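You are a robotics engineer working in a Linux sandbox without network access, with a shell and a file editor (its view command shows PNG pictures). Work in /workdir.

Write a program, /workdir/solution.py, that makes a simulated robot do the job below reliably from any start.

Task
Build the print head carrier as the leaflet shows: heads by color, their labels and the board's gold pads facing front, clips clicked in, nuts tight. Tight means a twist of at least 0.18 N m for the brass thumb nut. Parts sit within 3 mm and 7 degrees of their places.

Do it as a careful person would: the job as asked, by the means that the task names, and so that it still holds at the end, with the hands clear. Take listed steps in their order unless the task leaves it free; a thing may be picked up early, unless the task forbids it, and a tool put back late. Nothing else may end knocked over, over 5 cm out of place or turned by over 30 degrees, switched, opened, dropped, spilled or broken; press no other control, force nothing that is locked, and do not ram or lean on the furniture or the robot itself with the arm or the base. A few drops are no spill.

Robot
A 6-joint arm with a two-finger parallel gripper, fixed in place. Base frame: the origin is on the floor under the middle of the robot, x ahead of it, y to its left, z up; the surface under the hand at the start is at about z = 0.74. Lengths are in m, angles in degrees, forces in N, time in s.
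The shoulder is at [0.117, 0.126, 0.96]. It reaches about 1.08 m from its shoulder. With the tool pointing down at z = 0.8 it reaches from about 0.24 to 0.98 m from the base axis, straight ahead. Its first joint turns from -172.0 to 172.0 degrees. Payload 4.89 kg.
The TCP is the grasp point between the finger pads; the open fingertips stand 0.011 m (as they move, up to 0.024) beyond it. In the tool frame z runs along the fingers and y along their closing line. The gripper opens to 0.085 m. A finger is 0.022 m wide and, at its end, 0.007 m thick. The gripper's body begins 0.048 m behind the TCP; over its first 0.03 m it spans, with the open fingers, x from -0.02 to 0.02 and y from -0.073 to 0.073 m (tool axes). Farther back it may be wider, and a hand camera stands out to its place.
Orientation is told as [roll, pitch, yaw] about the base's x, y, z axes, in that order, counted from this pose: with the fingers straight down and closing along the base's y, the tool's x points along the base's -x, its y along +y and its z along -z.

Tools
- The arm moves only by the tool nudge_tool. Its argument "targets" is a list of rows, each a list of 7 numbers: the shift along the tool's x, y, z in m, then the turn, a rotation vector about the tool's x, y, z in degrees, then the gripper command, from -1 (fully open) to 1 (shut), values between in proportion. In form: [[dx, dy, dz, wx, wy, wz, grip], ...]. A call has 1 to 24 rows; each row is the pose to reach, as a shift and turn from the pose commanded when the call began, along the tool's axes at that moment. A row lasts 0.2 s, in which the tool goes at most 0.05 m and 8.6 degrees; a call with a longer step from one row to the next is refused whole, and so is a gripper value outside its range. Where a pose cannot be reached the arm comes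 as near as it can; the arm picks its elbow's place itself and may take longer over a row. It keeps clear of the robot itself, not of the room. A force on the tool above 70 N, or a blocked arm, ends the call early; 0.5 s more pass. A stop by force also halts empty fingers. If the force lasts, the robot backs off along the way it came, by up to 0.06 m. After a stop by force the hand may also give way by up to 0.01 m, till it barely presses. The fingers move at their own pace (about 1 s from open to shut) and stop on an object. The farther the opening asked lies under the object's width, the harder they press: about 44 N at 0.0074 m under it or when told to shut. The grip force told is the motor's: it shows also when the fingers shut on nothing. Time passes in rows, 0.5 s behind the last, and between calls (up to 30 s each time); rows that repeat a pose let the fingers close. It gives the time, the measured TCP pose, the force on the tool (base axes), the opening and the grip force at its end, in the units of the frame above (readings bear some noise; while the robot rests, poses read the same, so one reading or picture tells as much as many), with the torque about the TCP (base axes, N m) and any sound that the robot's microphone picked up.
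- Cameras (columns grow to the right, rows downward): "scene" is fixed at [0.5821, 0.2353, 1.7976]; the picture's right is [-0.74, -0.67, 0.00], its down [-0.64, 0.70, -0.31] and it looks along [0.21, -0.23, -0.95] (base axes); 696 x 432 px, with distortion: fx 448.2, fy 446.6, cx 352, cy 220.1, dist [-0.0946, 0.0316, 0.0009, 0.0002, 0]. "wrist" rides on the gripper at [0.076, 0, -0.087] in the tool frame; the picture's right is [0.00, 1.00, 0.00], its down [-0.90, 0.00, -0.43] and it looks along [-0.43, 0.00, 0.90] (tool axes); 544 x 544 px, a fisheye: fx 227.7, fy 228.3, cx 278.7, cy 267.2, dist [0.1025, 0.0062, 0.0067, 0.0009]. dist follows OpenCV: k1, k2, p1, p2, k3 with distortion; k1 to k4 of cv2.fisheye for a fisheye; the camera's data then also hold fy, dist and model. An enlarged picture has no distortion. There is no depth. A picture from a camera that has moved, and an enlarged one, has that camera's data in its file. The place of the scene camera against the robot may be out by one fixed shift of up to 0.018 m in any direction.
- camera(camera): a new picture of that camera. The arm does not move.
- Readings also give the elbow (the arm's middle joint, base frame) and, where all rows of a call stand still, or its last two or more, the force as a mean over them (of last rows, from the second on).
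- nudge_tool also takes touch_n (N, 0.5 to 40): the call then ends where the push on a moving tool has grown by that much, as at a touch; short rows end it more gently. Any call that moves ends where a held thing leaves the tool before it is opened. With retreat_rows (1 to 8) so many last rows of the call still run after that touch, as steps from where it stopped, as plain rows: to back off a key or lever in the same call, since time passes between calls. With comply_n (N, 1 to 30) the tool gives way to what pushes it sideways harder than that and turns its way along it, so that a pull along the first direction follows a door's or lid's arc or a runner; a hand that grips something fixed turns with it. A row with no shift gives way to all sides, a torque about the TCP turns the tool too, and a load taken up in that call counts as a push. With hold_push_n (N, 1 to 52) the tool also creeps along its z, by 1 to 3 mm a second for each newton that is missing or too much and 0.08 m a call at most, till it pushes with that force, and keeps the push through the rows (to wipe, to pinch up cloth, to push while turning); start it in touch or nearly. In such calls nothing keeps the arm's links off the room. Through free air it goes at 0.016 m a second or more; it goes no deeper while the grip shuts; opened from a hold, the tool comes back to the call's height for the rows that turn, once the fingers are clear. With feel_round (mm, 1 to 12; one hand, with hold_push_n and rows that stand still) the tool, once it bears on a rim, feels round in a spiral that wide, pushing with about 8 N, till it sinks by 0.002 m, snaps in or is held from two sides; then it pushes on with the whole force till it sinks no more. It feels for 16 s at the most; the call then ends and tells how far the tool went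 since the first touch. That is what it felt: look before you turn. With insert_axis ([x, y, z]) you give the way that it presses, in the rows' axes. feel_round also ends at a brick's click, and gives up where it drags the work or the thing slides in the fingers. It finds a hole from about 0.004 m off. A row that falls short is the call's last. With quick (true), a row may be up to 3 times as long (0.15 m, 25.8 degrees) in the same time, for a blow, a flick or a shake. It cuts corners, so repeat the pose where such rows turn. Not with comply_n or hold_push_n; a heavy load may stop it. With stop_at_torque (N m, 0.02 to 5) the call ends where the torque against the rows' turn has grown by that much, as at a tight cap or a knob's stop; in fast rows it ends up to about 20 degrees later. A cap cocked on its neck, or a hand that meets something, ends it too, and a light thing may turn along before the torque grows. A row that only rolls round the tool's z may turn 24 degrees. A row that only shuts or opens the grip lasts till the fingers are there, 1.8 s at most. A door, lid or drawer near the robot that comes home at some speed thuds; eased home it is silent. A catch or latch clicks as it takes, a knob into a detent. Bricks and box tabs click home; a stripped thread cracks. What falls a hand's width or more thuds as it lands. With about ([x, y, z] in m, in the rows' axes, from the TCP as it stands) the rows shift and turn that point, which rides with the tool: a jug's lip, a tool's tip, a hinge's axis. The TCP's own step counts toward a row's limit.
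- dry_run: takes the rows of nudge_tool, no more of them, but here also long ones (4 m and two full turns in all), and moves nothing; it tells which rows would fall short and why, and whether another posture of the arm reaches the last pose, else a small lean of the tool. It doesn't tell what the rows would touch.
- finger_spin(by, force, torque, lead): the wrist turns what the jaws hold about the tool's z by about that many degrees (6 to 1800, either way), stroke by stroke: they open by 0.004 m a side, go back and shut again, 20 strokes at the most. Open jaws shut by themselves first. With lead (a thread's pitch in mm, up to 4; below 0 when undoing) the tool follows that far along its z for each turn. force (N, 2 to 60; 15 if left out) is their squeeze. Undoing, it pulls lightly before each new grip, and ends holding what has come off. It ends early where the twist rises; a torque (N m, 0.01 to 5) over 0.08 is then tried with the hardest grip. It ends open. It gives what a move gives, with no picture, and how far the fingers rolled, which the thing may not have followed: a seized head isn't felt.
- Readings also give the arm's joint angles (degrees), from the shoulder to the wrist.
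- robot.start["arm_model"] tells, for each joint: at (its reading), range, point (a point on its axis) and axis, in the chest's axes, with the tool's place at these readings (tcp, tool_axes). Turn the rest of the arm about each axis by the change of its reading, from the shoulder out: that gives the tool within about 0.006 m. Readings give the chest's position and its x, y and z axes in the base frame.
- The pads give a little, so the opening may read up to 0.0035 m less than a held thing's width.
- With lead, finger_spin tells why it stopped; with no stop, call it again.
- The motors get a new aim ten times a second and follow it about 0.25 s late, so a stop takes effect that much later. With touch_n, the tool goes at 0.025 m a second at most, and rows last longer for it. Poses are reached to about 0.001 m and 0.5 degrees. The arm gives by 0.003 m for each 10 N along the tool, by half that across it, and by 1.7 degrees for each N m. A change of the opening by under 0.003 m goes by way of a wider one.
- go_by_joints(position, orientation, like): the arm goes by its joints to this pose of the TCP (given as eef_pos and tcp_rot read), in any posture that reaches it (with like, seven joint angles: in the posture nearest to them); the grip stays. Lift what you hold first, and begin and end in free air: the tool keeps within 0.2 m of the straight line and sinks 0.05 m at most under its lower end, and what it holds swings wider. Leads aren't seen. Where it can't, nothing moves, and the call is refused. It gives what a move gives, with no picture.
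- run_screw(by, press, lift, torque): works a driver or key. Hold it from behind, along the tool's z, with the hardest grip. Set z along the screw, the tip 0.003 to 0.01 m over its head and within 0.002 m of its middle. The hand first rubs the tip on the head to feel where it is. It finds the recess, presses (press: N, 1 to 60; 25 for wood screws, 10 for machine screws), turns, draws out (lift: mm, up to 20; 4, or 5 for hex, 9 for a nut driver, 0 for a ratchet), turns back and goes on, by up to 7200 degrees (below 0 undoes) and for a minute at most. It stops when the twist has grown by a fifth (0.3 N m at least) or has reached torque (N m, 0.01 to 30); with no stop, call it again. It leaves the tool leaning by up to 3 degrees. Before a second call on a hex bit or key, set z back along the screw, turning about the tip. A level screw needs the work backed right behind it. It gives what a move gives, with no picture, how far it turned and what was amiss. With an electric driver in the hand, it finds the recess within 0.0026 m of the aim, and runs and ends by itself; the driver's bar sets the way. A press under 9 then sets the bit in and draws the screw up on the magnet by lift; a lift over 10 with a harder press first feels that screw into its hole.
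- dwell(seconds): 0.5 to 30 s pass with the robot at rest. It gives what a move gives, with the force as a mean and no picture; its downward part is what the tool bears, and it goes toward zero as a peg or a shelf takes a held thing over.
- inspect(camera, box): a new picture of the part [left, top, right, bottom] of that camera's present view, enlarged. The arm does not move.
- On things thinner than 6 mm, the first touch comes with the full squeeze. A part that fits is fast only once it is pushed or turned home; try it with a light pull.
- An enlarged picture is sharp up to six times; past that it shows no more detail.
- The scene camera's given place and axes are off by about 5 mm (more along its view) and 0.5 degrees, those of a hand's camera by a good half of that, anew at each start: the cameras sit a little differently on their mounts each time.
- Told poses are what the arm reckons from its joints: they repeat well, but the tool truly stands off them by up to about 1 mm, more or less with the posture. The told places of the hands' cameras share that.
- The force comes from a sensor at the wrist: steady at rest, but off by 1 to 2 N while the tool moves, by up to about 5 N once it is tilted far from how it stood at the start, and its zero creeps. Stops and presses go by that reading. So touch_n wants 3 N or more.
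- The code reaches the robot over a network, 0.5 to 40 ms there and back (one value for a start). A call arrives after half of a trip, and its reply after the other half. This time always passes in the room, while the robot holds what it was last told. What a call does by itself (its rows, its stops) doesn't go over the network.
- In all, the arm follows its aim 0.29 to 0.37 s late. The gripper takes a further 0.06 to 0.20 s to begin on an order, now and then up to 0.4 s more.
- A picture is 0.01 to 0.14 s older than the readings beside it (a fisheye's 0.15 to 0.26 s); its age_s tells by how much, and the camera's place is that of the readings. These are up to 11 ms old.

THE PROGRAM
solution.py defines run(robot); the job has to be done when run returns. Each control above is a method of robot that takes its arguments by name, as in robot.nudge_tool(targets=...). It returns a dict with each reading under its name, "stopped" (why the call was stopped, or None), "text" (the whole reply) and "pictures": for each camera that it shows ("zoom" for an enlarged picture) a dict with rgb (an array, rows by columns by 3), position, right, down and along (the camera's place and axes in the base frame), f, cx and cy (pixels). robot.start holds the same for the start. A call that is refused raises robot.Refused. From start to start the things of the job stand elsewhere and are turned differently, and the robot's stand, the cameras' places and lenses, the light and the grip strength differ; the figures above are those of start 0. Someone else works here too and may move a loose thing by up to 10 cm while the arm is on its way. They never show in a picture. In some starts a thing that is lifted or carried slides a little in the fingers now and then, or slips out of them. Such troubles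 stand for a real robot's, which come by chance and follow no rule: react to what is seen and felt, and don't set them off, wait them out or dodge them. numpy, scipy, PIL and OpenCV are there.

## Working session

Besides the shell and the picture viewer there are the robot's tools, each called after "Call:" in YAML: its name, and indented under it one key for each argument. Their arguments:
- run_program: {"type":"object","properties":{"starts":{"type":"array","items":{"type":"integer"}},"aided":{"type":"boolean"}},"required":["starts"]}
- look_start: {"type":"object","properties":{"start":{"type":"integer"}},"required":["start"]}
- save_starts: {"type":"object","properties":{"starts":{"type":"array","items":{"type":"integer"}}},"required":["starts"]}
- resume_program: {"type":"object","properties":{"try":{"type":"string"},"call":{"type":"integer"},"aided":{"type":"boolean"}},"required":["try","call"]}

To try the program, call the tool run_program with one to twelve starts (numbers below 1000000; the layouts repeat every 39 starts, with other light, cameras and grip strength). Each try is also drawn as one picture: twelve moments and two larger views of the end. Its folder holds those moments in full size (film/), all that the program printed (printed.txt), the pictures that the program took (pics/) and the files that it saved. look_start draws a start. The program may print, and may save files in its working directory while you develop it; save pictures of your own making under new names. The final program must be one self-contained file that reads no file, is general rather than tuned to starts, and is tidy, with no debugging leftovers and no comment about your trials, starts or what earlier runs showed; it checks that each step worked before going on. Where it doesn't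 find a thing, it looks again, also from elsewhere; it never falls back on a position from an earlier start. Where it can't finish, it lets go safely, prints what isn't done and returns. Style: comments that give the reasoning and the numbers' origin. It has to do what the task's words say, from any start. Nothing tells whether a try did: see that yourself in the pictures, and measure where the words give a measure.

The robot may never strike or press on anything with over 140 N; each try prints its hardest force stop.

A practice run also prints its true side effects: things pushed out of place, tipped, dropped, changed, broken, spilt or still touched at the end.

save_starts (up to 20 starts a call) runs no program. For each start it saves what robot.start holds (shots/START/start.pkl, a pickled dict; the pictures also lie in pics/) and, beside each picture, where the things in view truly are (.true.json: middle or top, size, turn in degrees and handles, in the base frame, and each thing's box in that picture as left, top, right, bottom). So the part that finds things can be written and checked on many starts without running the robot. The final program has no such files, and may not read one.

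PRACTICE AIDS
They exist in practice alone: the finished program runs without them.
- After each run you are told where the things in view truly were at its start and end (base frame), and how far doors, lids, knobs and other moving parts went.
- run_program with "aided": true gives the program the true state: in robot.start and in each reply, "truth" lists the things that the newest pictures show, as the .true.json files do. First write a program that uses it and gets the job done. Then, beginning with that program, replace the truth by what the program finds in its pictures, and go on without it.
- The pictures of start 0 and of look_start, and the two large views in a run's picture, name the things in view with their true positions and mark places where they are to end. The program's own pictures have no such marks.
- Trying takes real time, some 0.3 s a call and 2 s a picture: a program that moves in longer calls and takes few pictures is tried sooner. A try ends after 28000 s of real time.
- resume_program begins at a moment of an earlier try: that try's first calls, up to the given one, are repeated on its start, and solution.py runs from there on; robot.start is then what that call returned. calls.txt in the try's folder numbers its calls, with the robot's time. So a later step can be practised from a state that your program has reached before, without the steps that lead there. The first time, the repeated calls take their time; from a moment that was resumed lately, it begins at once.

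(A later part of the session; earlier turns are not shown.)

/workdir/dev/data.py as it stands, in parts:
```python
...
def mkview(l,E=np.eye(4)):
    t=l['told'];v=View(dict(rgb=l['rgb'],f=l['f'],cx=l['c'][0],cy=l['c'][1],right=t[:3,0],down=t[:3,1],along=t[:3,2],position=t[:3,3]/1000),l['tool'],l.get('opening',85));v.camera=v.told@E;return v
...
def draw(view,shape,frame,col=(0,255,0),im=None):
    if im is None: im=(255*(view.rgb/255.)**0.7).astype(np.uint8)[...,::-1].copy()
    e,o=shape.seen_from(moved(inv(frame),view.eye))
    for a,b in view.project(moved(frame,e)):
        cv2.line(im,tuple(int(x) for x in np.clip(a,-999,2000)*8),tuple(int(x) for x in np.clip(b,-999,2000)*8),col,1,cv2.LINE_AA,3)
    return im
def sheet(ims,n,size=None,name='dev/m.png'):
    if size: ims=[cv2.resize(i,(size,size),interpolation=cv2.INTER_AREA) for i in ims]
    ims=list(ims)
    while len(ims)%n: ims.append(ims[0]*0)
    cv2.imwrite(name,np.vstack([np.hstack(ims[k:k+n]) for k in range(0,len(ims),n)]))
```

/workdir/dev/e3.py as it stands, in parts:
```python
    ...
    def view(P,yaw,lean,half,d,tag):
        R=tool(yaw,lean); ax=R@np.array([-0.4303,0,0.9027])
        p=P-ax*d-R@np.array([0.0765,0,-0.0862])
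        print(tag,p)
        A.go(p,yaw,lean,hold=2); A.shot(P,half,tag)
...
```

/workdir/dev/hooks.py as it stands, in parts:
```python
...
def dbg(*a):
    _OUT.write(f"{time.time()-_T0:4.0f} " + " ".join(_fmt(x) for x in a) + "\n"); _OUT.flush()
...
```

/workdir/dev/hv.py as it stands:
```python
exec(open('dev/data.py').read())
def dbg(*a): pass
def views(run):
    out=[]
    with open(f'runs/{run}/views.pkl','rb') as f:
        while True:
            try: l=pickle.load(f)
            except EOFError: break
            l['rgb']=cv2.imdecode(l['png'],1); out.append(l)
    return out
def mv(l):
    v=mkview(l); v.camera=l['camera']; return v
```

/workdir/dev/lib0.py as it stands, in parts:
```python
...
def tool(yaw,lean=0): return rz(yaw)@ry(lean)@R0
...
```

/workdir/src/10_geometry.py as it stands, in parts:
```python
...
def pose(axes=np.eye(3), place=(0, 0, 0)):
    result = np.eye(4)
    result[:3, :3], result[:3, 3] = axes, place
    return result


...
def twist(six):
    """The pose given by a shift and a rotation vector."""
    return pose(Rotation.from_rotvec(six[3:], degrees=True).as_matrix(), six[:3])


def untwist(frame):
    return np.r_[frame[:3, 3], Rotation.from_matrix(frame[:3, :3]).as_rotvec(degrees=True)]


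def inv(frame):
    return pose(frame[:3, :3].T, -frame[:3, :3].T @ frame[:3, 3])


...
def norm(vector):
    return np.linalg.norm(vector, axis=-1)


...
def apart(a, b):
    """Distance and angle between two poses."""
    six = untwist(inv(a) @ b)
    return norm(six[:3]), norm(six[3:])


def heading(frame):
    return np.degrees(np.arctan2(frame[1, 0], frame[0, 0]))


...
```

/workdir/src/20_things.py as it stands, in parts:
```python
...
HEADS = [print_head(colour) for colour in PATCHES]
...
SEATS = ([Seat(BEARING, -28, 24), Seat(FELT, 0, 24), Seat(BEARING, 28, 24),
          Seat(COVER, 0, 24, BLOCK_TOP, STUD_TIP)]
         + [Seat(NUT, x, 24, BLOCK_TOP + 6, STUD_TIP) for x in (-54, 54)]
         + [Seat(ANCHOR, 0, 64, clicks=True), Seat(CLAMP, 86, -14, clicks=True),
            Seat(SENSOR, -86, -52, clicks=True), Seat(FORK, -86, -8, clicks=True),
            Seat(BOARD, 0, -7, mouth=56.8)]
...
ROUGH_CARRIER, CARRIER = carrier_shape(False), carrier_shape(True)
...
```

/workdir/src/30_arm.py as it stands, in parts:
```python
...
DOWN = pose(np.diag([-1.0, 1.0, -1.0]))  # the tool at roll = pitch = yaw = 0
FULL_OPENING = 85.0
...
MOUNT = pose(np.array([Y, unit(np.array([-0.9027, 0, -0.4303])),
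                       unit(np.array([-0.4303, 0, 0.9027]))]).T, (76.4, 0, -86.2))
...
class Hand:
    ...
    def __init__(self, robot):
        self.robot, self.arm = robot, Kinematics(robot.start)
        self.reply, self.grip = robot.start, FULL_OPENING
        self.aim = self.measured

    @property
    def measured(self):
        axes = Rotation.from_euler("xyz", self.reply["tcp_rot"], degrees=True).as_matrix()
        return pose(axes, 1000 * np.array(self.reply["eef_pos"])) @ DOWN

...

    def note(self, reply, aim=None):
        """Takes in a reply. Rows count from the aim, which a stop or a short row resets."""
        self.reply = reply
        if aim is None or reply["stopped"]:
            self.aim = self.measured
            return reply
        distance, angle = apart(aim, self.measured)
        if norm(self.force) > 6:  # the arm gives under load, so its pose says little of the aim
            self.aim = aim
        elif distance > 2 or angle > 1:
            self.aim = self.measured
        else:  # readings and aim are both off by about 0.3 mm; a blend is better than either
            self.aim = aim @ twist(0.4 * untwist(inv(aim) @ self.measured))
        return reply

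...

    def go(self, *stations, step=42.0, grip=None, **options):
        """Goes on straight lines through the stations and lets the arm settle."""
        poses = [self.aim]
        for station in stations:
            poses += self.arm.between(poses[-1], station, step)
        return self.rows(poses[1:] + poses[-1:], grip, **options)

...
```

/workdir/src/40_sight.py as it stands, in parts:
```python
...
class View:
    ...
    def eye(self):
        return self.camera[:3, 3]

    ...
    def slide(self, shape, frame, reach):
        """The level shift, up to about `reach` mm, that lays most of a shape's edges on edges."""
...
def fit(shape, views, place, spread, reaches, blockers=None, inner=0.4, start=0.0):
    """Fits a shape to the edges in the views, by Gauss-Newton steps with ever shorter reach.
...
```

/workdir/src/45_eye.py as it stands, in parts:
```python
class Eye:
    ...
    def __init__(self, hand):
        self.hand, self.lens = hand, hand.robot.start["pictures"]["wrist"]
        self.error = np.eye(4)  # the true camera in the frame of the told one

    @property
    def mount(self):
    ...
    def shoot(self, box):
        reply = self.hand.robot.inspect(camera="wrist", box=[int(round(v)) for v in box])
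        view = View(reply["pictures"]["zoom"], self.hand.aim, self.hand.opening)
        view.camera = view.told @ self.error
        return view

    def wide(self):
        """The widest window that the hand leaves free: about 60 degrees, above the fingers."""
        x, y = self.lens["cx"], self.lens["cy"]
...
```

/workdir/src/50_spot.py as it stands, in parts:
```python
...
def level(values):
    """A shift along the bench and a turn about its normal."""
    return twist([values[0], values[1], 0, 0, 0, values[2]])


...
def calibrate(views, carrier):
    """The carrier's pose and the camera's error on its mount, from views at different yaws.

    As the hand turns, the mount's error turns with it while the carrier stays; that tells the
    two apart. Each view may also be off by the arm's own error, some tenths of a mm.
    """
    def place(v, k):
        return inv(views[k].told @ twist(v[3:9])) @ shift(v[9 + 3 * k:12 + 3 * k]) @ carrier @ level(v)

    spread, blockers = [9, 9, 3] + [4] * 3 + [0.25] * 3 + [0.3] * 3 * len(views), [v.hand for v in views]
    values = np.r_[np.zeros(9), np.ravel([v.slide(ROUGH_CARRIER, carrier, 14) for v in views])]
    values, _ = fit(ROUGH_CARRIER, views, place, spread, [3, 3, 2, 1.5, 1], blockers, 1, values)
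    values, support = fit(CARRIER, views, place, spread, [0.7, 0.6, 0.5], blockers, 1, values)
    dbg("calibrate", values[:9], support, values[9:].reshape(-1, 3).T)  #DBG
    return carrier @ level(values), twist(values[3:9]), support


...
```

View /workdir/dev/m.png

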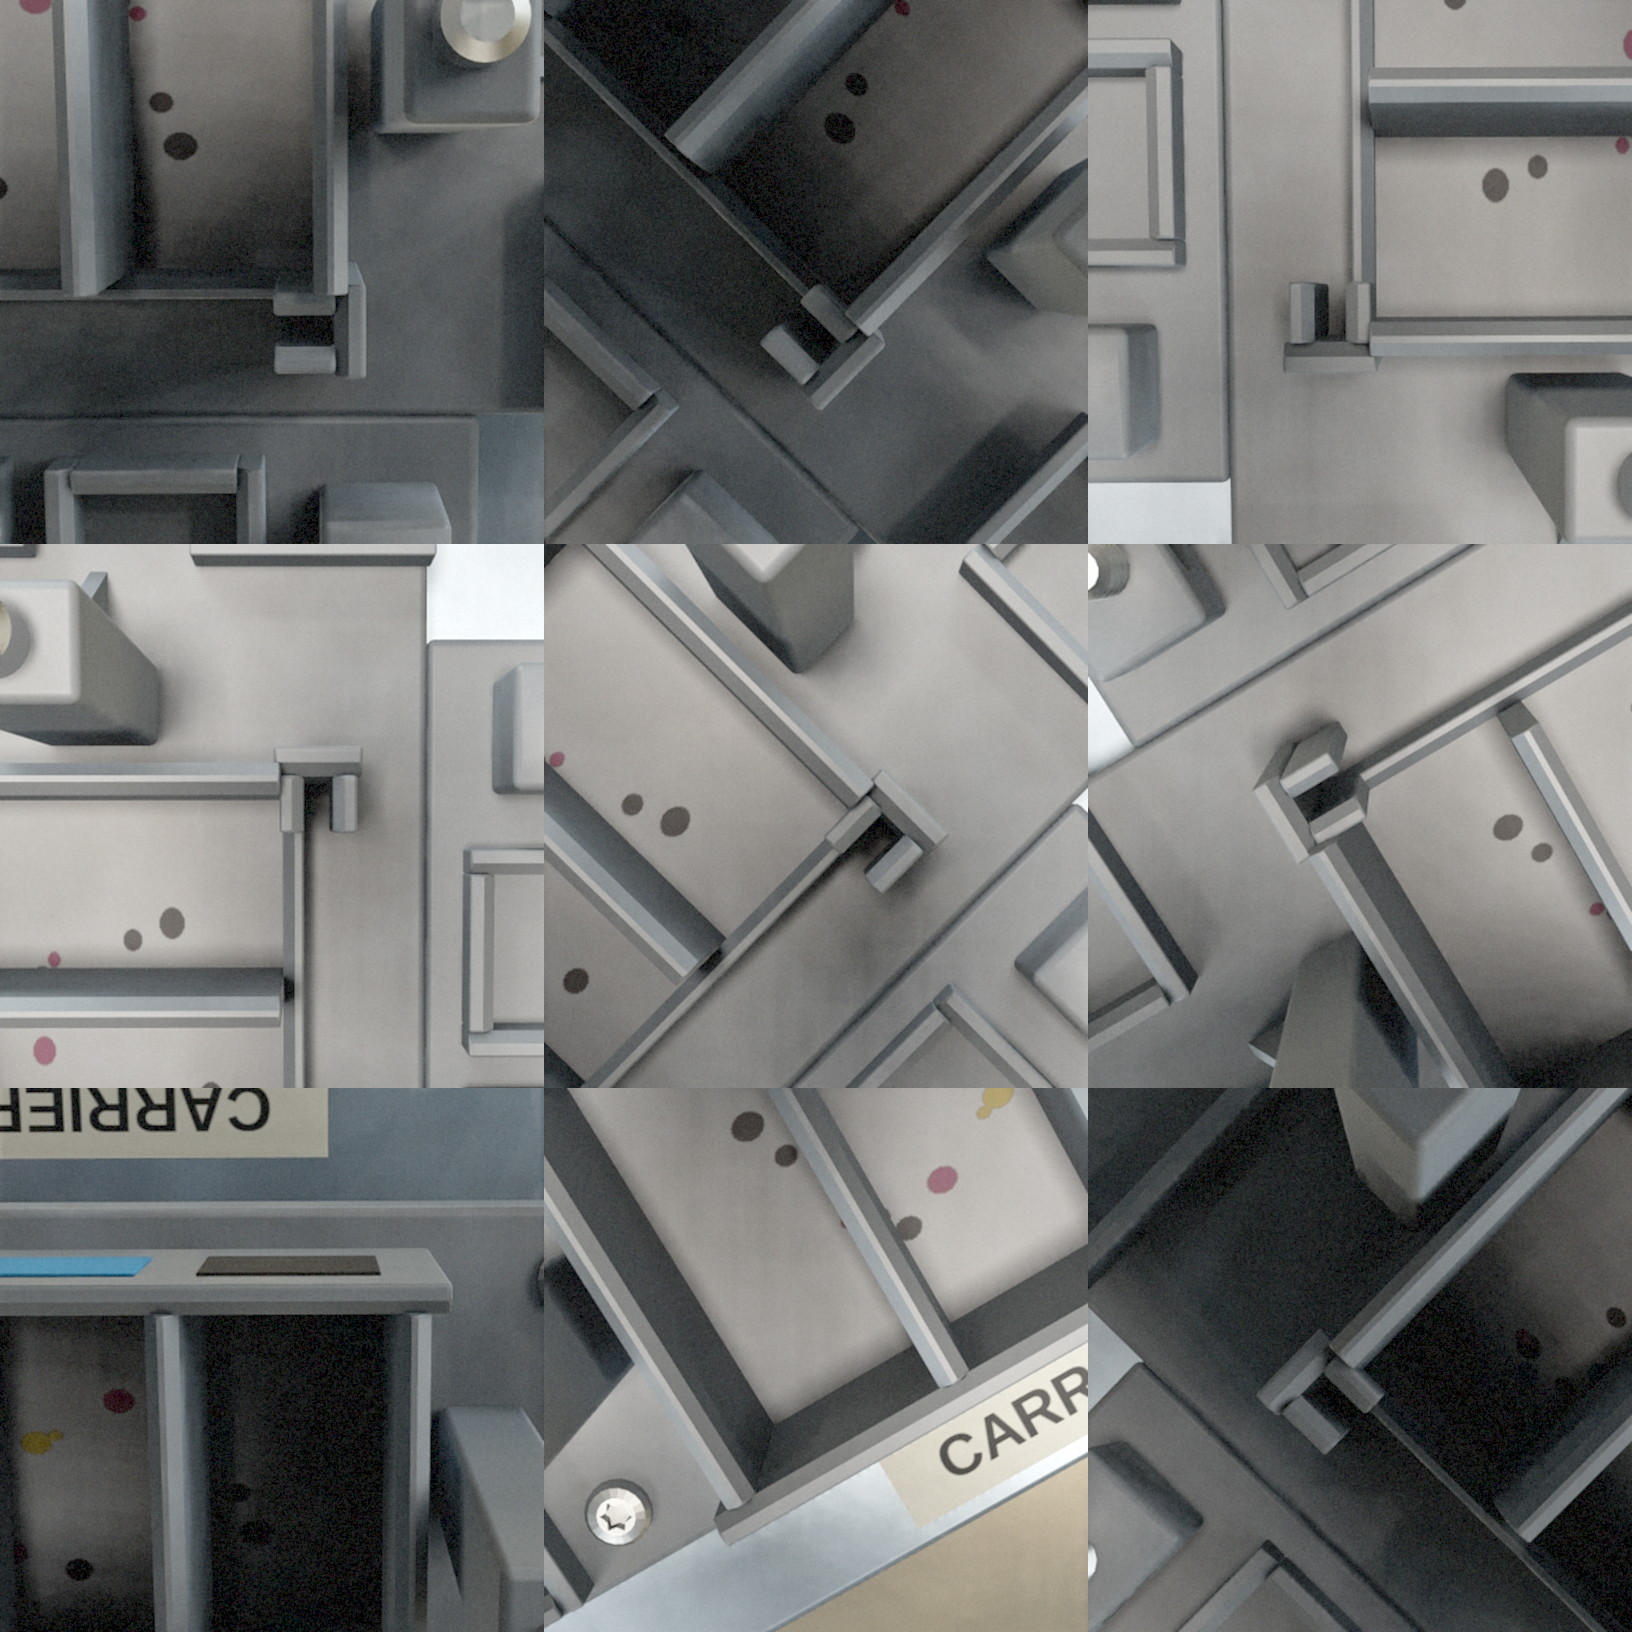

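```bash
cd /workdir && cat > dev/show.sh <<'EOF'
#!/bin/bash
# show.sh run from-pattern [to-pattern]
sed -n "/$2/,/${3:-ZZZZ}/p" runs/$1/dbg.txt | grep -E "^ *[0-9]+ " | grep -v " pic \| over \| lifted\| hover" | sed -e "s/\"joints allow a turn about the tool's z of\": \[[^]]*\]//; s/'mean force': \[[^]]*\]//; s/stopped in row \([0-9]*\): the force on the tool changed by as much as was asked; the commanded pose now lies on the row's line, as far along as the tool got/TOUCH\1/; s/'stopped in row.*//; s/told-aim.*//" | cut -c1-220
EOF
chmod +x dev/show.sh; grep "calibrate\|carrier \[" runs/010_start7/dbg.txt | head -2 | cut -c1-200; grep -n "in hand" runs/010_start7/dbg.txt | sed 's/told-aim.*//' | cut -c1-200| head -10; dev/show.sh 010_start7 "===== contact board"; grep -B1 -A3 "^fingers rolled" runs/010_start7/dbg.txt | grep -v chest | cut -c1-150 | head -40
```

```text
  23 calibrate [ 2.74 0.33 -0.23 -3.08 1.72 0.5 0.11 0.22 0.13] 0.85 [[-0.01 -0.17 0.09 -0.23 0.2 0.12]
  23 carrier [708.52 164.44] -90.10
15:  86 in hand [-0.7 0.18 -0.74 -0.01 0.91 0.02] 1.00 broad [ 5.79 -0.5 -9.58 -0.01 10.69 0.01] 0.74 carrier [-0.06 0.31 0.1 ] 0.75 
28: 115 in hand [-1.05 0.19 -0.07 0.02 0.04 -0.02] 0.95 broad [-1.61 0.57 0.65 0.11 0.63 -0.04] 0.93 carrier [-0.25 0.25 0.09] 0.00 
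42: 146 in hand [-0.47 0.16 -0.74 -0.01 0.37 0.02] 1.00 broad [ 0.84 0.14 -2.24 -0.02 -2.01 0.02] 1.00 carrier [0.02 0.29 0.07] 0.50 
55: 177 in hand [-0.41 0.14 -1.17 -0.04 0.26 0.13] 0.95 broad [-0.4 0.13 -1.43 -0.03 0.43 0.13] 0.95 carrier [-0.25 -0.17 -0.01] 0.96 
68: 210 in hand [-2.21 0.17 -0.54 -0. -1.19 -0. ] 1.00 broad [-0.86 0.23 -2.2 -0.01 -0.37 -0. ] 1.00 carrier [-0.39 0. -0.06] 0.00 
125: 378 in hand [-0.69 0.38 0.06 0.02 0.43 -0. ] 0.91 broad [-0.92 0.42 0.3 0.02 0.42 -0. ] 0.91 carrier [ 0.63 -0. 0.06] 0.00 
182: 539 in hand [-0.97 0.15 0.05 -0.09 0.93 0.08] 0.84 broad [-1.85 0.41 -0.09 0.13 9.12 -0.19] 1.00 carrier [-0.2 -0.12 0.28] 0.88 
197: 577 in hand [-0.24 0.23 0.05 -0.06 -0.75 0.09] 0.99 broad [-0.02 0.19 -0.19 -0.04 -1.15 0.09] 0.96 carrier [ 0.65 0. -0.15] 0.91 
212: 615 in hand [-2.53 0.2 -0.31 -0.02 -0.02 0.02] 1.00 broad [ 7.33 0.72 -11.69 -0.02 10.74 0.11] 0.97 carrier [-0.16 -0.03 0.01] 0.93 
227: 648 in hand [-1.8 0.25 0.22 -0.08 0.64 -0.01] 1.00 broad [-2.51 0.25 1.13 -0.11 1.56 0.02] 1.00 carrier [-0.03 -0.03 -0.05] 0.99 
 663 ===== contact board 761.80
 667 examine contact board [[0.83 [ -0.59 -1.3 0. -179.8 0. ]]]
 667 marks [-34.28 50.64]
 667 direct 2.00 16.00
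 675 gripped 2.00 2.40 38.30 [-0.9 -0.4 0.5] [0.05 -0.14 0.03] [ 0.05 0.34 -0.08 -0.05 0. 0.3 ]
 685 in hand [ 1.16 0.27 0.03 0.02 -0.19 -0.01] 1.00 broad [-0.9 0.22 -1.13 0.02 2.52 -0. ] 1.00 carrier [0.02 0.32 0.19] 0.98 
 688 entered off [-0.13 0.4 29.24] F [-1.3 -0.6 3.2] [0.16 -0.13 0.05] 2.40 None {}
 689 touch off [-0.24 1.03 29.01] F [-1.7 -0.8 1.1] [0.09 -0.20 0.03] 2.40 TOUCH3 {, 
 691 push 10 off [ 0.06 1.13 28.91] F [-3.3 0.8 9.1] [0.34 -0.10 -0.01] 2.40 None {, }
 693 ===== black print head 794.80
 697 examine black print head [[0.94 [ -0.69 0.46 0. 179.87 0. ]]]
 697 marks [-36.08 -4.46]
 697 direct 0.00 58.00
 704 gripped 44.00 44.00 42.80 [-0.3 -0.2 0. ] [0.03 -0.03 0.00] [ 0.27 0.04 0.47 -0.1 -0. 0.09]
 713 in hand [-1.51 -0. -0.19 0.11 4.45 -0.02] 0.72 broad [-2.7 0.15 1.04 0.12 5.37 -0. ] 0.87 carrier [-0.37 0.19 0.26] 1.00 
 716 entered off [ 0.05 -0.2 31.92] F [-1. -0.9 3.6] [0.12 0.15 0.00] 44.00 None {}
 717 touch off [ 0.35 0.32 32.02] F [ 0.7 -0.4 0.3] [0.03 0.05 0.01] 44.00 TOUCH3 {, 
 718 push 10 off [ 0.01 -0.19 31.83] F [-2.1 -1.1 10.5] [0.14 0.16 0.04] 44.00 None {, }
 721 ===== cyan print head 827.40
 724 examine cyan print head [[0.85 [ -0.37 0.05 0. -179.75 0. ]]]
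 724 marks [-20.77 62.62]
 724 direct 0.00 58.00
 730 gripped 44.00 44.00 42.90 [-0.2 -0.4 0. ] [0.06 -0.02 0.01] [-0.14 0.3 0.47 0.1 0.2 0.05]
 739 in hand [-0.32 0.13 -0.95 -0.09 -0.05 -0.03] 1.00 broad [-0.02 0.12 -1.3 -0.1 -0.27 -0.03] 1.00 carrier [0.22 0.01 0.28] 1.00 
 741 touch off [-0.3 1.24 52.97] F [-1. -0.4 2.6] [0.03 -0.09 0.01] 44.00 TOUCH5 {, 
 743 push 10 off [-0.2 1.29 52.87] F [-0.7 0.4 10.7] [-0.02 -0.06 0.01] 44.00 None {, }
 745 ===== magenta print head 855.80
 748 examine magenta print head [[0.89 [ -0.1 -0.41 0. 179.11 0. ]]]
 748 marks [0.00 37.05]
 748 direct 0.00 58.00
 755 gripped 44.00 44.00 42.30 [-0.1 -0.5 0.1] [0.05 -0.02 0.00] [ 0.17 0.13 -0.03 -0.2 -0. 0.21]
 763 in hand [-0.31 0.07 -0.85 0.12 0.34 -0.08] 1.00 broad [-0.05 0.07 -1.15 0.12 0.17 -0.08] 1.00 carrier [0.05 0.1 0.3 ] 0.74 
 765 touch off [ 0.12 2.22 52.93] F [ 0.7 -0.9 2.1] [0.02 -0.07 0.01] 44.00 TOUCH2 {, 
 767 push 10 off [ 0.36 1.85 52.74] F [ 0.1 -0.5 9. ] [0.16 -0.04 -0.01] 44.00 None {, }
 770 ===== yellow print head 884.90
 773 examine yellow print head [[0.95 [-0.83 -0.89 0. -0.14 0. ]]]
 773 marks [35.58 -19.72]
 773 direct 0.00 58.00
 779 gripped 44.00 44.00 42.60 [-0.6 -0.4 0. ] [0.03 -0.09 0.01] [ 0.51 0.25 0.17 -0.1 0.3 0.06]
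 791 in hand [-1.78 0.02 -0.34 -0. 0.26 0. ] 0.34 broad [-1.92 -0.09 -0.2 -0.02 4.83 -0.01] 0.29 carrier [ 0.08 -0.13 0.01] 0.84 
 794 entered off [ 0.49 -0.25 30.33] F [-0.1 -0.6 0.2] [0.06 -0.01 0.02] 44.00 None {}
 796 touch off [0.39 0.29 9.01] F [-0.4 -1.8 -0.1] [0.20 0.02 0.01] 44.00 TOUCH8 {, 
 798 push 10 off [0.37 0.39 8.81] F [-2.6 -1.6 9. ] [0.30 0.13 0.00] 44.00 None {, }
 801 ===== latch bar 920.90
 804 examine latch bar [[0.90 [ -1.06 0.01 0.5 -179.94 0. ]]]
 804 direct 0.00 32.00
 810 gripped 18.00 18.00 44.00 [-0.4 -0.5 0.8] [0.07 0.04 0.01] [-0. -0.12 0.44 0.5 0.1 -0.34]
 818 in hand [-0.55 0.16 -0.68 -0.01 -0.65 0.03] 1.00 broad [-0.59 0.1 -1.61 -0.03 0.2 -0.02] 0.98 carrier [-0.13 -0.28 0.13] 0.83 
 821 entered off [0.22 0.56 7.04] F [0.1 0.2 4.4] [-0.04 -0.01 0.02] 18.00 None {}
 824 touch off [-0.11 -0.05 0.05] F [-1. 0.8 0.4] [0.41 0.00 0.07] 18.00 TOUCH8 {, 'heard': 'snap, snap', 
 826 push 10 off [-0.13 -0. 0.05] F [-3.4 -1.5 8.8] [-0.10 0.00 0.04] 18.00 None {, }
 827 push 20 off [-0.13 -0. -0.05] F [-5.4 -2. 19.5] [0.02 0.11 0.01] 18.00 None {, }
 829 push 30 off [-0.13 -0. -0.05] F [-8. 0.9 28.6] [-0.02 0.21 0.02] 18.00 None {, }
fingers rolled: 1130.0
strokes: 7
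 262 spun off [-1.57 1.09 2.61] F [-0.2 -0.2 -0.2] [0.02 -0.01 -0.01] 39.20 None {'mean force': [-0.03, -0.29, -0.22], 'fingers rolled': 1130.0, 'stro
 330 t: 368.6
--
fingers rolled: 900.0
strokes: 6
 330 spun off [-2.04 1.61 1.51] F [-0.2 0. -0.1] [0.00 -0.01 0.01] 58.40 None {'mean force': [-0.19, 0.18, 0.01], 'fingers rolled': 900.0, 'strokes': 
 354 t: 395.1
--
fingers rolled: 129.0
strokes: 3
stopped: the twist at the wrist rose to the torque asked for
 354 spun off [-1.32 -2.21 3.1 ] F [-0.1 0. 0. ] [0.00 0.01 0.00] 38.40 the twist at the wrist rose to the torque asked for {'mean force': [-0.15, -0.
--
fingers rolled: 960.0
strokes: 6
 426 spun off [ 0.61 -0.9 3.6 ] F [-0.3 0.1 -0.5] [-0.01 -0.03 0.00] 38.40 None {'mean force': [-0.25, -0.06, -0.33], 'fingers rolled': 960.0, 'stroke
 480 t: 553.5
--
fingers rolled: 900.0
strokes: 6
 480 spun off [ 0.38 -0.34 1.99] F [ 0.2 -0.5 -0.5] [0.08 0.05 0.01] 38.40 None {'mean force': [0.09, -0.35, -0.36], 'fingers rolled': 900.0, 'strokes
 516 t: 590.5
--
fingers rolled: 305.0
strokes: 4
stopped: the twist at the wrist rose to the torque asked for
 516 spun off [-0.11 -0.12 2.48] F [-0.2 -0.2 -0.5] [0.03 0.01 0.00] 38.00 the twist at the wrist rose to the torque asked for {'mean force': [-0.1, -
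```

```bash
cd /workdir && cat > dev/t5.py <<'EOF'
exec(open('dev/hv.py').read())
L=views('010_start7'); H=[l for l in L if l['tag']=='hand']
ims=[]
for l in H:
    n=l['n']; k=SEATS[n].kind
    if n in (10,11):
        v=mv(l); tool=v.camera@inv(l['mount'])
        im=(255*(v.rgb/255.)**0.55).astype(np.uint8)[...,::-1].copy()
        im=cv2.resize(im,None,None,1.6,1.6,interpolation=cv2.INTER_CUBIC)
        v.focal*=1.6; v.centre=(v.centre+.5)*1.6-.5
        if n==11: im=draw(v,k.shape,tool@l['held'],im=im)
        ims.append(im)
sheet(ims,2)
EOF
python3 dev/t5.py
```

```text
(no output)
```

View /workdir/dev/m.png

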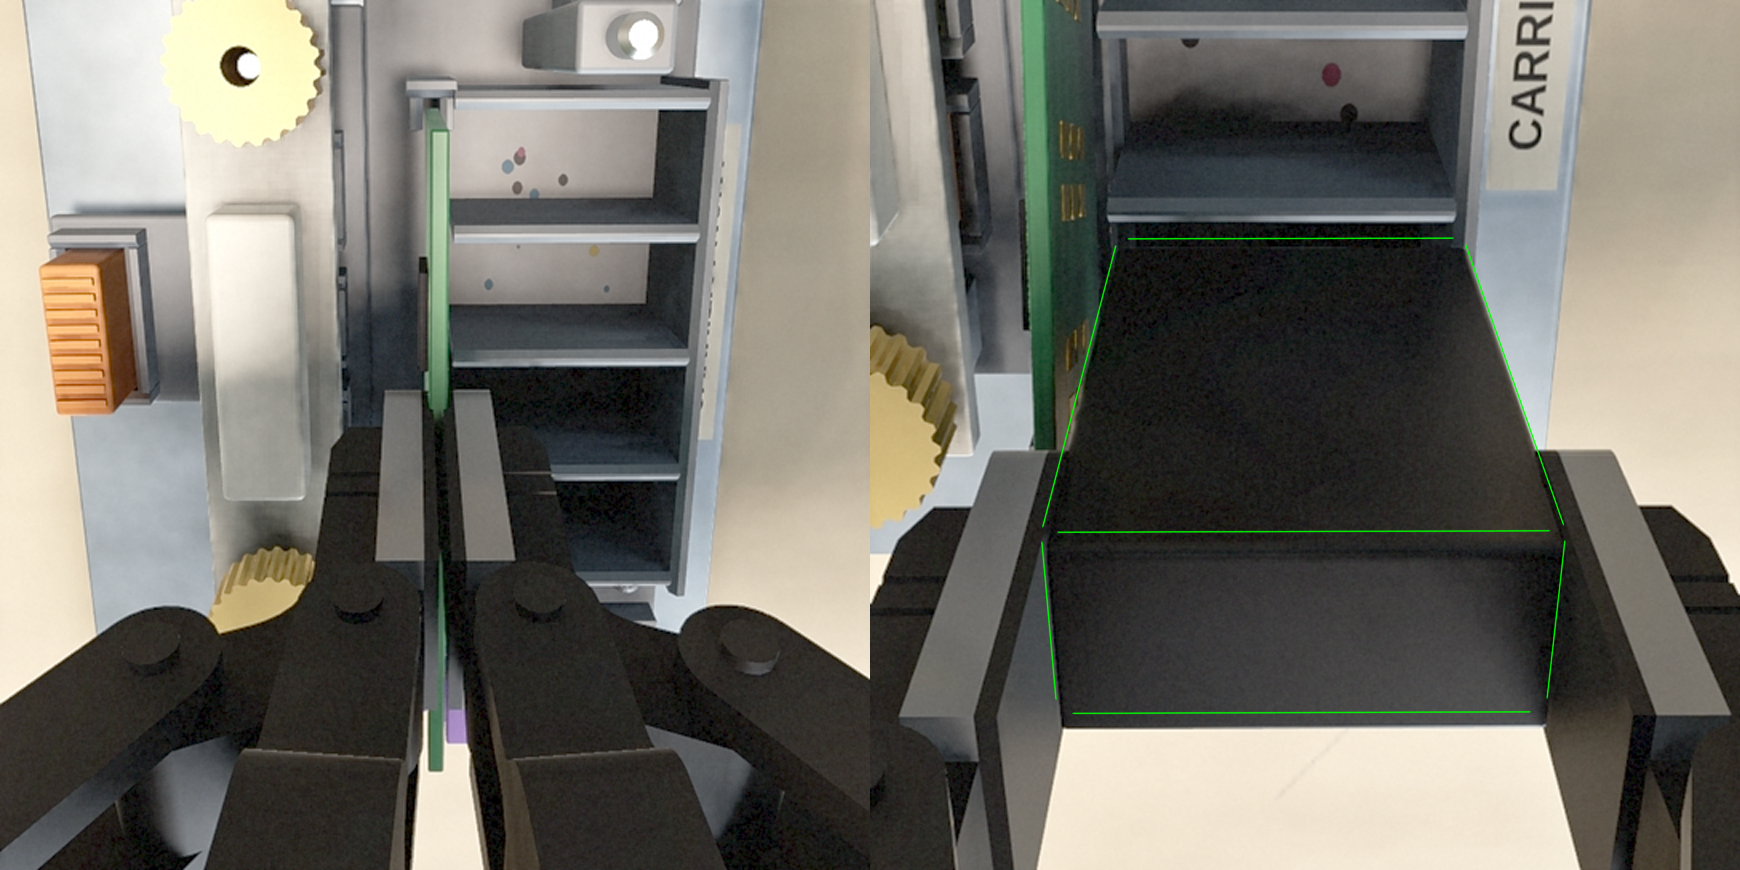

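```bash
cd /workdir
cat > dev/t5.py <<'EOF'
exec(open('dev/hv.py').read())
def dbg(*a): print(*a)
L=[l for l in views('011_start5') if l['tag']=='cal']; C=[l for l in views('011_start5') if l['tag']=='bay'][0]['carrier']
V=[mkview(l) for l in L]
c,E,s=calibrate(V,C)
ims=[]
for v in V:
    v.camera=v.told@E
    print(v.rgb.shape,v.focal, untwist(inv(v.tool)@v.told@inv(MOUNT)))
    ims.append(cv2.resize(draw(v,CARRIER,c),(544,544)))
sheet(ims,3)
EOF
python3 dev/t5.py
```

```text
calibrate [-0.56 -0.11  0.3   3.52  0.21 -2.74 -0.21  0.3   0.06] 0.8715881614185317 [[-0.12 -0.01  0.07 -0.06  0.15 -0.03]
 [-0.06 -0.06 -0.15  0.16 -0.01  0.13]
 [-0.01  0.39 -0.32  0.39 -0.08 -0.4 ]]
(544, 544, 3) 553.3 [ 0.2  -0.42  0.52 -0.1  -0.   -0.03]
(544, 544, 3) 601.5 [-0.25 -0.07 -0.21  0.16 -0.11 -0.08]
(544, 544, 3) 445.7 [-0.42  0.29 -0.46 -0.06 -0.08 -0.09]
(544, 544, 3) 553.6 [-0.11 -0.23 -0.43 -0.04 -0.12  0.02]
(544, 544, 3) 601.5 [ 0.5   0.27  0.37 -0.03  0.08  0.01]
(544, 544, 3) 446.1 [ 0.1   0.58  0.08 -0.1   0.07 -0.06]
```

View /workdir/dev/m.png

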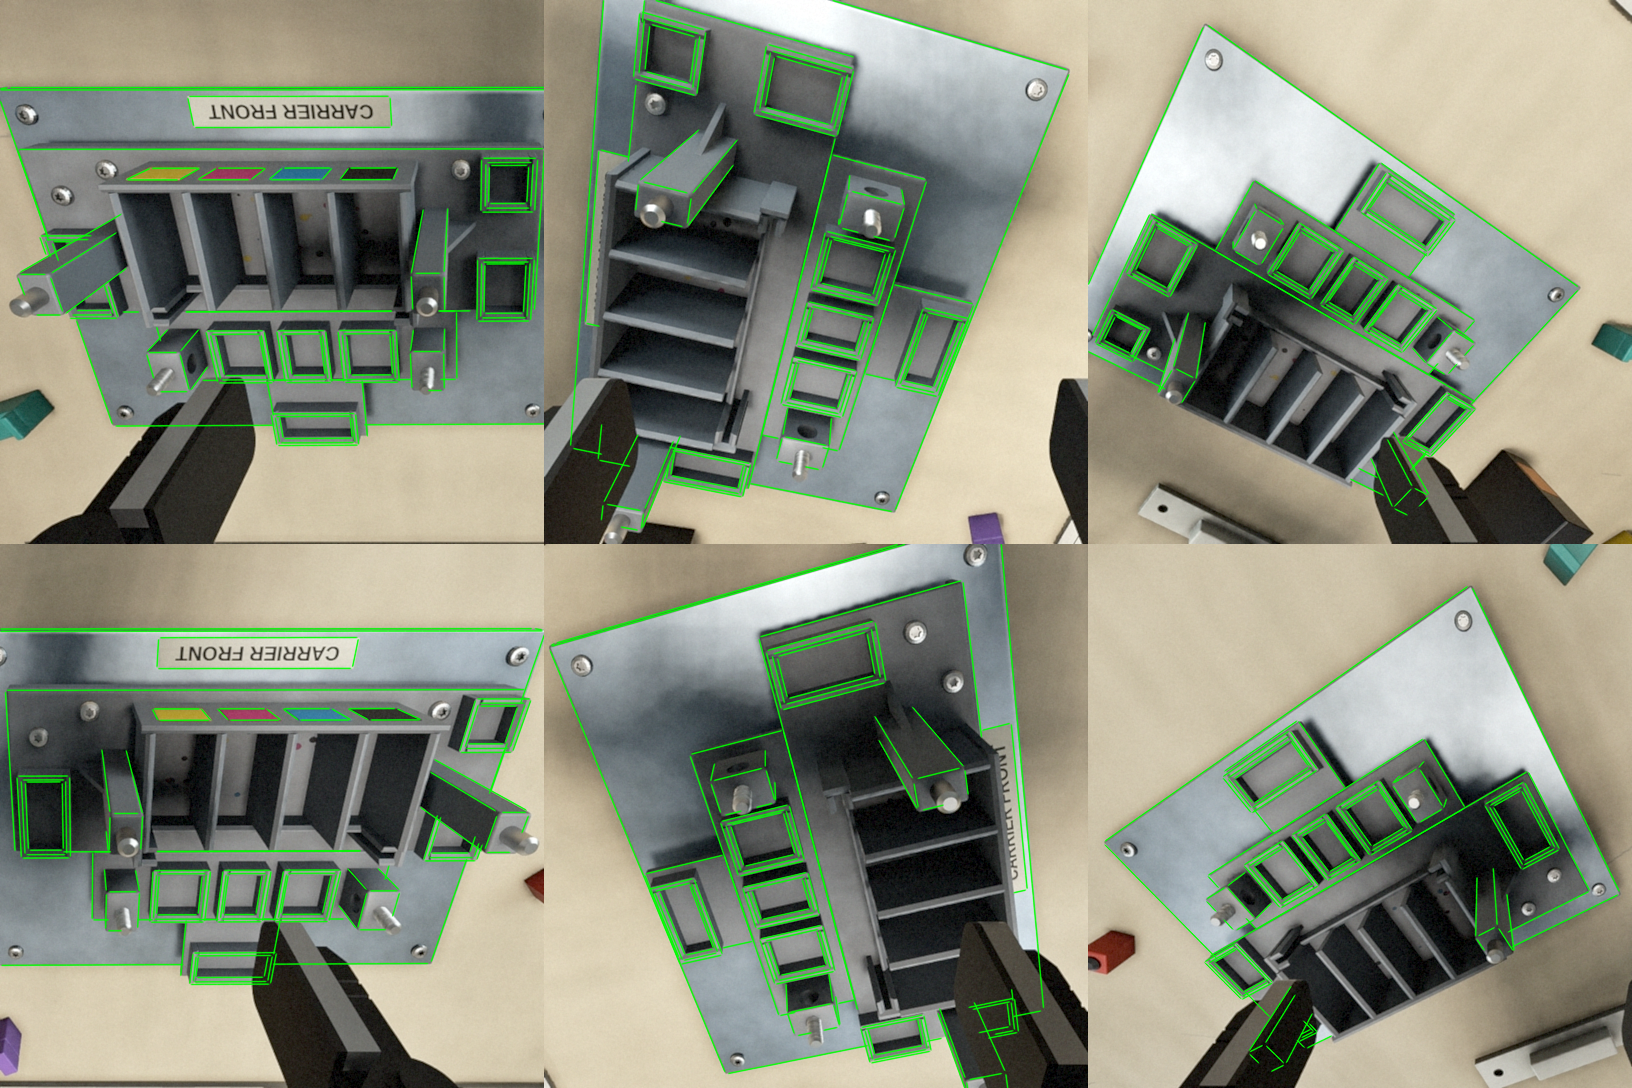

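```bash
cd /workdir && cat > dev/t5.py <<'EOF'
exec(open('dev/hv.py').read())
for run in ('010_start5','010_start7'):
    L=views(run)
    for tag in ('cal','survey','look','hand'):
        d=np.array([untwist(inv(l['tool'])@l['told']@inv(MOUNT)) for l in L if l['tag'].startswith(tag)])
        print(run,tag,len(d),d.mean(0),d.std(0))
EOF
python3 dev/t5.py; sed -n 60,75p runs/010_start5/calls.txt | cut -c1-200; ls runs/010_start5/pics | sed -n 30,40p; cat runs/010_start5/pics/$(ls runs/010_start5/pics | grep json | sed -n 30p) | head -50 | tr -d '\n ' | cut -c1-900
```

```text
010_start5 cal 6 [-0.09  0.07 -0.05 -0.05 -0.02 -0.04] [0.41 0.32 0.32 0.11 0.11 0.11]
010_start5 survey 9 [ 0.33 -0.46  0.31  0.1   0.03 -0.06] [0.21 0.19 0.18 0.06 0.06 0.05]
010_start5 look 19 [-0.43 -0.11  0.26  0.06  0.   -0.02] [0.51 0.31 0.42 0.12 0.1  0.09]
010_start5 hand 16 [-0.66 -0.14  0.09  0.02 -0.09 -0.05] [0.18 0.2  0.2  0.06 0.09 0.07]
010_start7 cal 6 [ 0.09  0.12  0.26 -0.04 -0.03 -0.03] [0.34 0.23 0.18 0.07 0.06 0.1 ]
010_start7 survey 9 [ 0.39 -0.23 -0.11 -0.03  0.03 -0.05] [0.27 0.25 0.32 0.12 0.09 0.08]
010_start7 look 16 [0.06 0.09 0.09 0.01 0.   0.  ] [0.48 0.48 0.45 0.11 0.1  0.09]
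010_start7 hand 16 [ 0.04  0.23  0.02 -0.   -0.03 -0.03] [0.31 0.35 0.19 0.08 0.06 0.09]
60 119.4 s nudge_tool
61 121.3 s nudge_tool
62 123.0 s nudge_tool
63 124.5 s nudge_tool
64 126.0 s nudge_tool
65 130.7 s nudge_tool
66 132.8 s nudge_tool
67 137.1 s nudge_tool
68 137.1 s inspect
69 138.3 s nudge_tool
70 140.6 s nudge_tool
71 141.7 s nudge_tool
72 143.9 s nudge_tool
73 145.6 s nudge_tool
74 147.8 s nudge_tool
75 149.1 s nudge_tool
033_zoom.png
035_zoom.json
035_zoom.png
037_zoom.json
037_zoom.png
040_zoom.json
040_zoom.png
043_zoom.json
043_zoom.png
055_zoom.json
055_zoom.png
{"position":[0.732,0.1437,0.9182],"right":[1.0,-0.0047,0.0004],"down":[-0.0044,-0.9029,0.4299],"along":[-0.0016,-0.4299,-0.9029],"f":1208.5,"cx":317.7,"cy":92.1,"age_s":0.218}
```

```bash
cd /workdir && cat > dev/t5.py <<'EOF'
exec(open('dev/hv.py').read())
for s in range(20):
    st=pickle.load(open(f'shots/{s}/start.pkl','rb'))
    p=st['pictures']['wrist']
    told=pose(Rotation.from_matrix(np.c_[p['right'],p['down'],p['along']]).as_matrix(),1000*np.array(p['position']))
    m=pose(Rotation.from_euler("xyz",st["tcp_rot"],degrees=True).as_matrix(),1000*np.array(st['eef_pos']))@DOWN
    print(s,untwist(inv(m)@told@inv(MOUNT)), st['tcp_rot'])
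EOF
python3 dev/t5.py
```

```text
0 [-0.71  0.1   0.31  0.11  0.03 -0.02] [0.0, -0.1, 0.1]
1 [-0.19  0.54 -0.09  0.13  0.01 -0.03] [0.0, 0.0, 0.0]
2 [-0.19  0.86  0.31  0.01  0.04 -0.12] [-0.1, -0.1, -0.1]
3 [ 0.2  -0.35 -0.2   0.06 -0.   -0.03] [0.0, 0.0, 0.0]
4 [ 0.3   0.25 -0.09 -0.04 -0.07  0.01] [0.0, 0.0, 0.0]
5 [ 0.27 -0.45  0.15  0.05  0.02 -0.06] [0.1, 0.1, 0.0]
6 [-0.29  0.17 -0.09 -0.   -0.09 -0.02] [-0.1, 0.1, 0.0]
7 [ 0.18 -0.33  0.07 -0.03  0.05 -0.01] [0.0, 0.0, 0.0]
8 [ 0.08 -0.18 -0.12 -0.03  0.06 -0.05] [0.0, 0.0, 0.0]
9 [-0.5   0.08  0.29  0.04  0.06 -0.03] [0.0, 0.0, 0.0]
10 [ 0.02  0.77  0.33  0.04 -0.05  0.01] [0.1, 0.0, 0.0]
11 [ 0.05 -0.35  0.24 -0.05  0.1   0.02] [0.0, 0.0, 0.0]
12 [-0.24 -0.11 -0.03  0.06 -0.03  0.02] [0.0, 0.0, 0.0]
13 [-0.75  0.29  0.16 -0.05 -0.1   0.06] [0.0, 0.0, 0.0]
14 [ 0.42  0.26 -0.06 -0.04 -0.02  0.  ] [0.0, -0.1, 0.0]
15 [ 0.72 -0.2   0.12  0.05 -0.09  0.01] [0.0, 0.1, 0.0]
16 [ 0.25  0.1   0.06 -0.04 -0.03 -0.03] [0.0, 0.0, 0.0]
17 [0.61 0.28 0.11 0.   0.01 0.01] [0.0, 0.0, 0.0]
18 [-0.17  0.55  0.23  0.01  0.02 -0.05] [0.0, 0.0, 0.0]
19 [ 0.56  0.14 -0.03 -0.05 -0.09  0.1 ] [0.0, 0.0, 0.0]
```

```bash
cd /workdir && python3 - <<'EOF'
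import re
def sub(f,a,b,n=1):
    s=open(f).read(); assert a in s,(f,a); open(f,'w').write(s.replace(a,b,n))
# hand: bias, aim after touch
sub('src/30_arm.py','''        self.reply, self.grip = robot.start, FULL_OPENING
        self.aim = self.measured
''','''        self.reply, self.grip = robot.start, FULL_OPENING
        self.bias = np.zeros(3)  # from the pose readings to the frame of the camera's told places
        self.heard = ""
        self.aim = self.measured
''')
sub('src/30_arm.py','''1000 * np.array(self.reply["eef_pos"])) @ DOWN''','''1000 * np.array(self.reply["eef_pos"]) + self.bias) @ DOWN''')
s=open('src/30_arm.py').read()
a=s.index('    def note(self'); b=s.index('    def go(self')
s=s[:a]+'''    def note(self, reply, poses=()):
        """Takes in a reply. Rows count from the aim, which a stop or a short row resets."""
        self.reply, stopped = reply, reply["stopped"]
        self.heard += reply.get("heard") or ""
        measured = self.measured
        if len(poses) and stopped and "on the row's line" in stopped:
            way = [a @ twist(s * untwist(inv(a) @ b)) for a, b in zip([self.aim, *poses], poses)
                   for s in np.linspace(0, 1, 11)]
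            self.aim = min(way, key=lambda p: norm(p[:3, 3] - measured[:3, 3]))
        elif stopped or not len(poses):
            self.aim = measured
        elif norm(self.force) > 4:  # the arm gives under load, so its pose says little of the aim
            self.aim = poses[-1]
        else:
            distance, angle = apart(poses[-1], measured)
            # Poses are reached to about 0.3 mm; a blend is better than either aim or reading.
            share = 1 if distance > 2 or angle > 1 else 0.4
            self.aim = poses[-1] @ twist(share * untwist(inv(poses[-1]) @ measured))
        return reply

    def rows(self, poses, grip=None, **options):
        """Runs through the poses, a row each; tells whether nothing stopped the arm."""
        self.grip = self.grip if grip is None else grip
        command = float(np.clip(1 - 2 * self.grip / FULL_OPENING, -1, 1))
        for k in range(0, len(poses), 20):  # at most 24 rows and under half a turn a call
            part = poses[k:k + 20]
            targets = [[*map(float, untwist(inv(self.aim) @ p) / [1000, 1000, 1000, 1, 1, 1]),
                        command] for p in part]
            if self.note(self.robot.nudge_tool(targets=targets, **options), part)["stopped"]:
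                return False
        return True

'''+s[b:]
open('src/30_arm.py','w').write(s)
sub('src/45_eye.py','''        self.error = np.eye(4)  # the true camera in the frame of the told one
''','''        self.error = np.eye(4)  # the true camera in the frame of the told one
        self.biases = []
''')
sub('src/45_eye.py','''        view.camera = view.told @ self.error
''','''        view.camera = view.told @ self.error
        self.biases.append((view.told @ inv(MOUNT))[:3, 3] - 1000 * np.array(reply["eef_pos"]))
        self.hand.bias = np.mean(self.biases, axis=0)
        dbg("bias", self.biases[-1], self.hand.bias) if len(self.biases) % 10 == 0 else 0  #DBG
''')
sub('src/50_spot.py','''    values = np.r_[np.zeros(9), np.ravel([v.slide(ROUGH_CARRIER, carrier, 14) for v in views])]
    values, _ = fit(ROUGH_CARRIER, views, place, spread, [3, 3, 2, 1.5, 1], blockers, 1, values)
''','''    values = np.r_[np.zeros(9), np.ravel([v.slide(ROUGH_CARRIER, carrier, 14) for v in views])]
    for _ in range(3):  # a view that settled on wrong edges starts anew from what the others say
        values, _ = fit(ROUGH_CARRIER, views, place, spread, [3, 3, 2, 1.5, 1], blockers, 1, values)
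        values[9:] = 0
''')
sub('src/50_spot.py','''[0.7, 0.6, 0.5], blockers, 1, values)''','''[1, 0.7, 0.6, 0.5], blockers, 1, values)''')
EOF
cat > dev/t5.py <<'EOF'
exec(open('dev/hv.py').read())
def dbg(*a): print(a[1],round(a[2],2),abs(a[3]).max())
import glob
for r in sorted(glob.glob('runs/009*'))+['runs/010_start5','runs/010_start7']:
    try:
        L=pickle.load(open(r+'/log2.pkl','rb')) if '009' in r else views(r[5:])
    except Exception as e: print(r,e); continue
    if r.endswith('009_start1'): print([l.get('tag') for l in L], L[0].keys())
    break
EOF
python3 dev/t5.py; cat dev/det.py | head -20; ls runs/009_start13
```

```text
exec(open('dev/data.py').read())
good={};bad={}
for f in sorted(glob.glob('runs/*/log2.pkl')):
    s=int(f.split('start')[1].split('/')[0]);D=pickle.load(open(f,'rb'));T=truth(s);found=[];t0=time.time()
    for l in D['log']:
        if l['tag']!='survey': continue
        v=mkview(l,D['E'])
        P=moved(inv(D['C']),v.on_plane(np.dstack(np.meshgrid(np.arange(544.),np.arange(544.))),TABLE))
        ok=((abs(P[...,0])<600)&(P[...,1]>-400)&(P[...,1]<400)&(v.cover(CARRIER,D['C'])==0));ok[525:]=0
        w=(likeness(v,'white')>0.5).astype(np.uint8)*(P[...,1]>60)*ok
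        n,lab,st,_=cv2.connectedComponentsWithStats(cv2.morphologyEx(w.astype(np.uint8),cv2.MORPH_CLOSE,np.ones((5,5))))
        ok=ok.astype(np.uint8)
        for i in range(1,n):
            if st[i,4]>9000: cv2.fillConvexPoly(ok,cv2.convexHull(np.argwhere(lab==i)[:,::-1]),0)
        for k in KINDS.values(): found+=spot_parts(v,k,[k.upright],ok)
    out=[]
    for k,F in T:
        c=[p for p in found if p.kind is k and norm(p.frame[:2,3]-F[:2,3])<6]
        if not c: out.append(('MISS',k.name));continue
        p=max(c,key=lambda p:p.merit);per=90 if k is SENSOR else 180
calls.txt
film
film.png
log.pkl
log2.pkl
pics
printed.txt
solution.pyTraceback (most recent call last):
  File "/workdir/dev/t5.py", line 8, in <module>
    if r.endswith('009_start1'): print([l.get('tag') for l in L], L[0].keys())
                                        ^^^^^
AttributeError: 'str' object has no attribute 'get'
```

```bash
cd /workdir && cat > dev/t5.py <<'EOF'
exec(open('dev/hv.py').read())
def dbg(*a): print('  ',a[1],round(a[2],2),abs(a[3]).max().round(2),end=' ')
import glob
rng=np.random.default_rng(0)
for r in sorted(glob.glob('runs/009*')):
    D=pickle.load(open(r+'/log2.pkl','rb'))
    V=[mkview(l) for l in D['log'] if l['tag']=='cal']
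    t0=time.time()
    g=D['C']@level(rng.normal(size=3)*[3,3,0.7])
    c,E,s=calibrate(V,g); print(r[5:],len(V),c[:2,3],round(heading(c),2),round(time.time()-t0,1))
EOF
python3 dev/t5.py
```

```text
   [-0.4   0.49 -0.32 -0.47 -1.14  1.74  0.2   0.03 -0.15] 0.87 0.54 009_start1 5 [808.94 115.38] -90.02 1.4
   [-0.31  1.67 -0.26 -3.34  1.98 -5.01  0.24  0.34  0.12] 0.86 0.55 009_start10 5 [808.6  116.44] -89.74 1.4
   [-3.94 -2.8   0.77 -2.01 -1.15  0.26  0.29 -0.01 -0.01] 0.87 0.42 009_start11 5 [758.67 114.35] -89.94 1.8
   [ 3.79  1.9   0.02  1.03  2.01 -7.33  0.24  0.19  0.14] 0.81 0.32 009_start12 5 [809.53  64.47] -89.92 1.7
   [ 6.11  0.83  1.43  0.78  0.56  2.23  0.28 -0.31 -0.23] 0.92 0.64 009_start13 5 [860.17 115.07] -89.88 1.7
   [ 2.34  1.7   0.1  -1.01  2.68 -0.68  0.4   0.09  0.05] 0.87 0.45 009_start14 5 [808.83 115.63] -89.77 1.9
   [-1.2  -3.06  0.15  0.56 -1.84  2.83  0.17 -0.06 -0.06] 0.85 0.47 009_start2 5 [809.8   64.78] -89.97 1.8
   [-4.07  2.06 -0.41  1.56  0.43 -4.   -0.15  0.16  0.04] 0.81 0.52 009_start3 5 [809.    14.29] -90.24 1.3
   [-2.65 -0.21  0.6  -2.27 -2.06 -3.59 -0.02  0.01  0.11] 0.86 0.53 009_start4 5 [808.69 115.14] -89.99 1.4
   [ 2.78  1.45 -0.15  3.7   0.63 -2.99 -0.14  0.25  0.03] 0.75 0.3 009_start5 5 [707.82  14.62] -89.92 1.6
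   [ 2.99  0.7   0.25  2.46  1.9  -0.66 -0.05  0.02 -0.06] 0.84 0.53 009_start6 5 [758.91  65.28] -90.19 1.6
   [-1.58 -0.62 -0.43 -3.18  1.73  0.54  0.13  0.18  0.09] 0.85 0.3 009_start7 5 [708.58 164.49] -90.03 1.5
```

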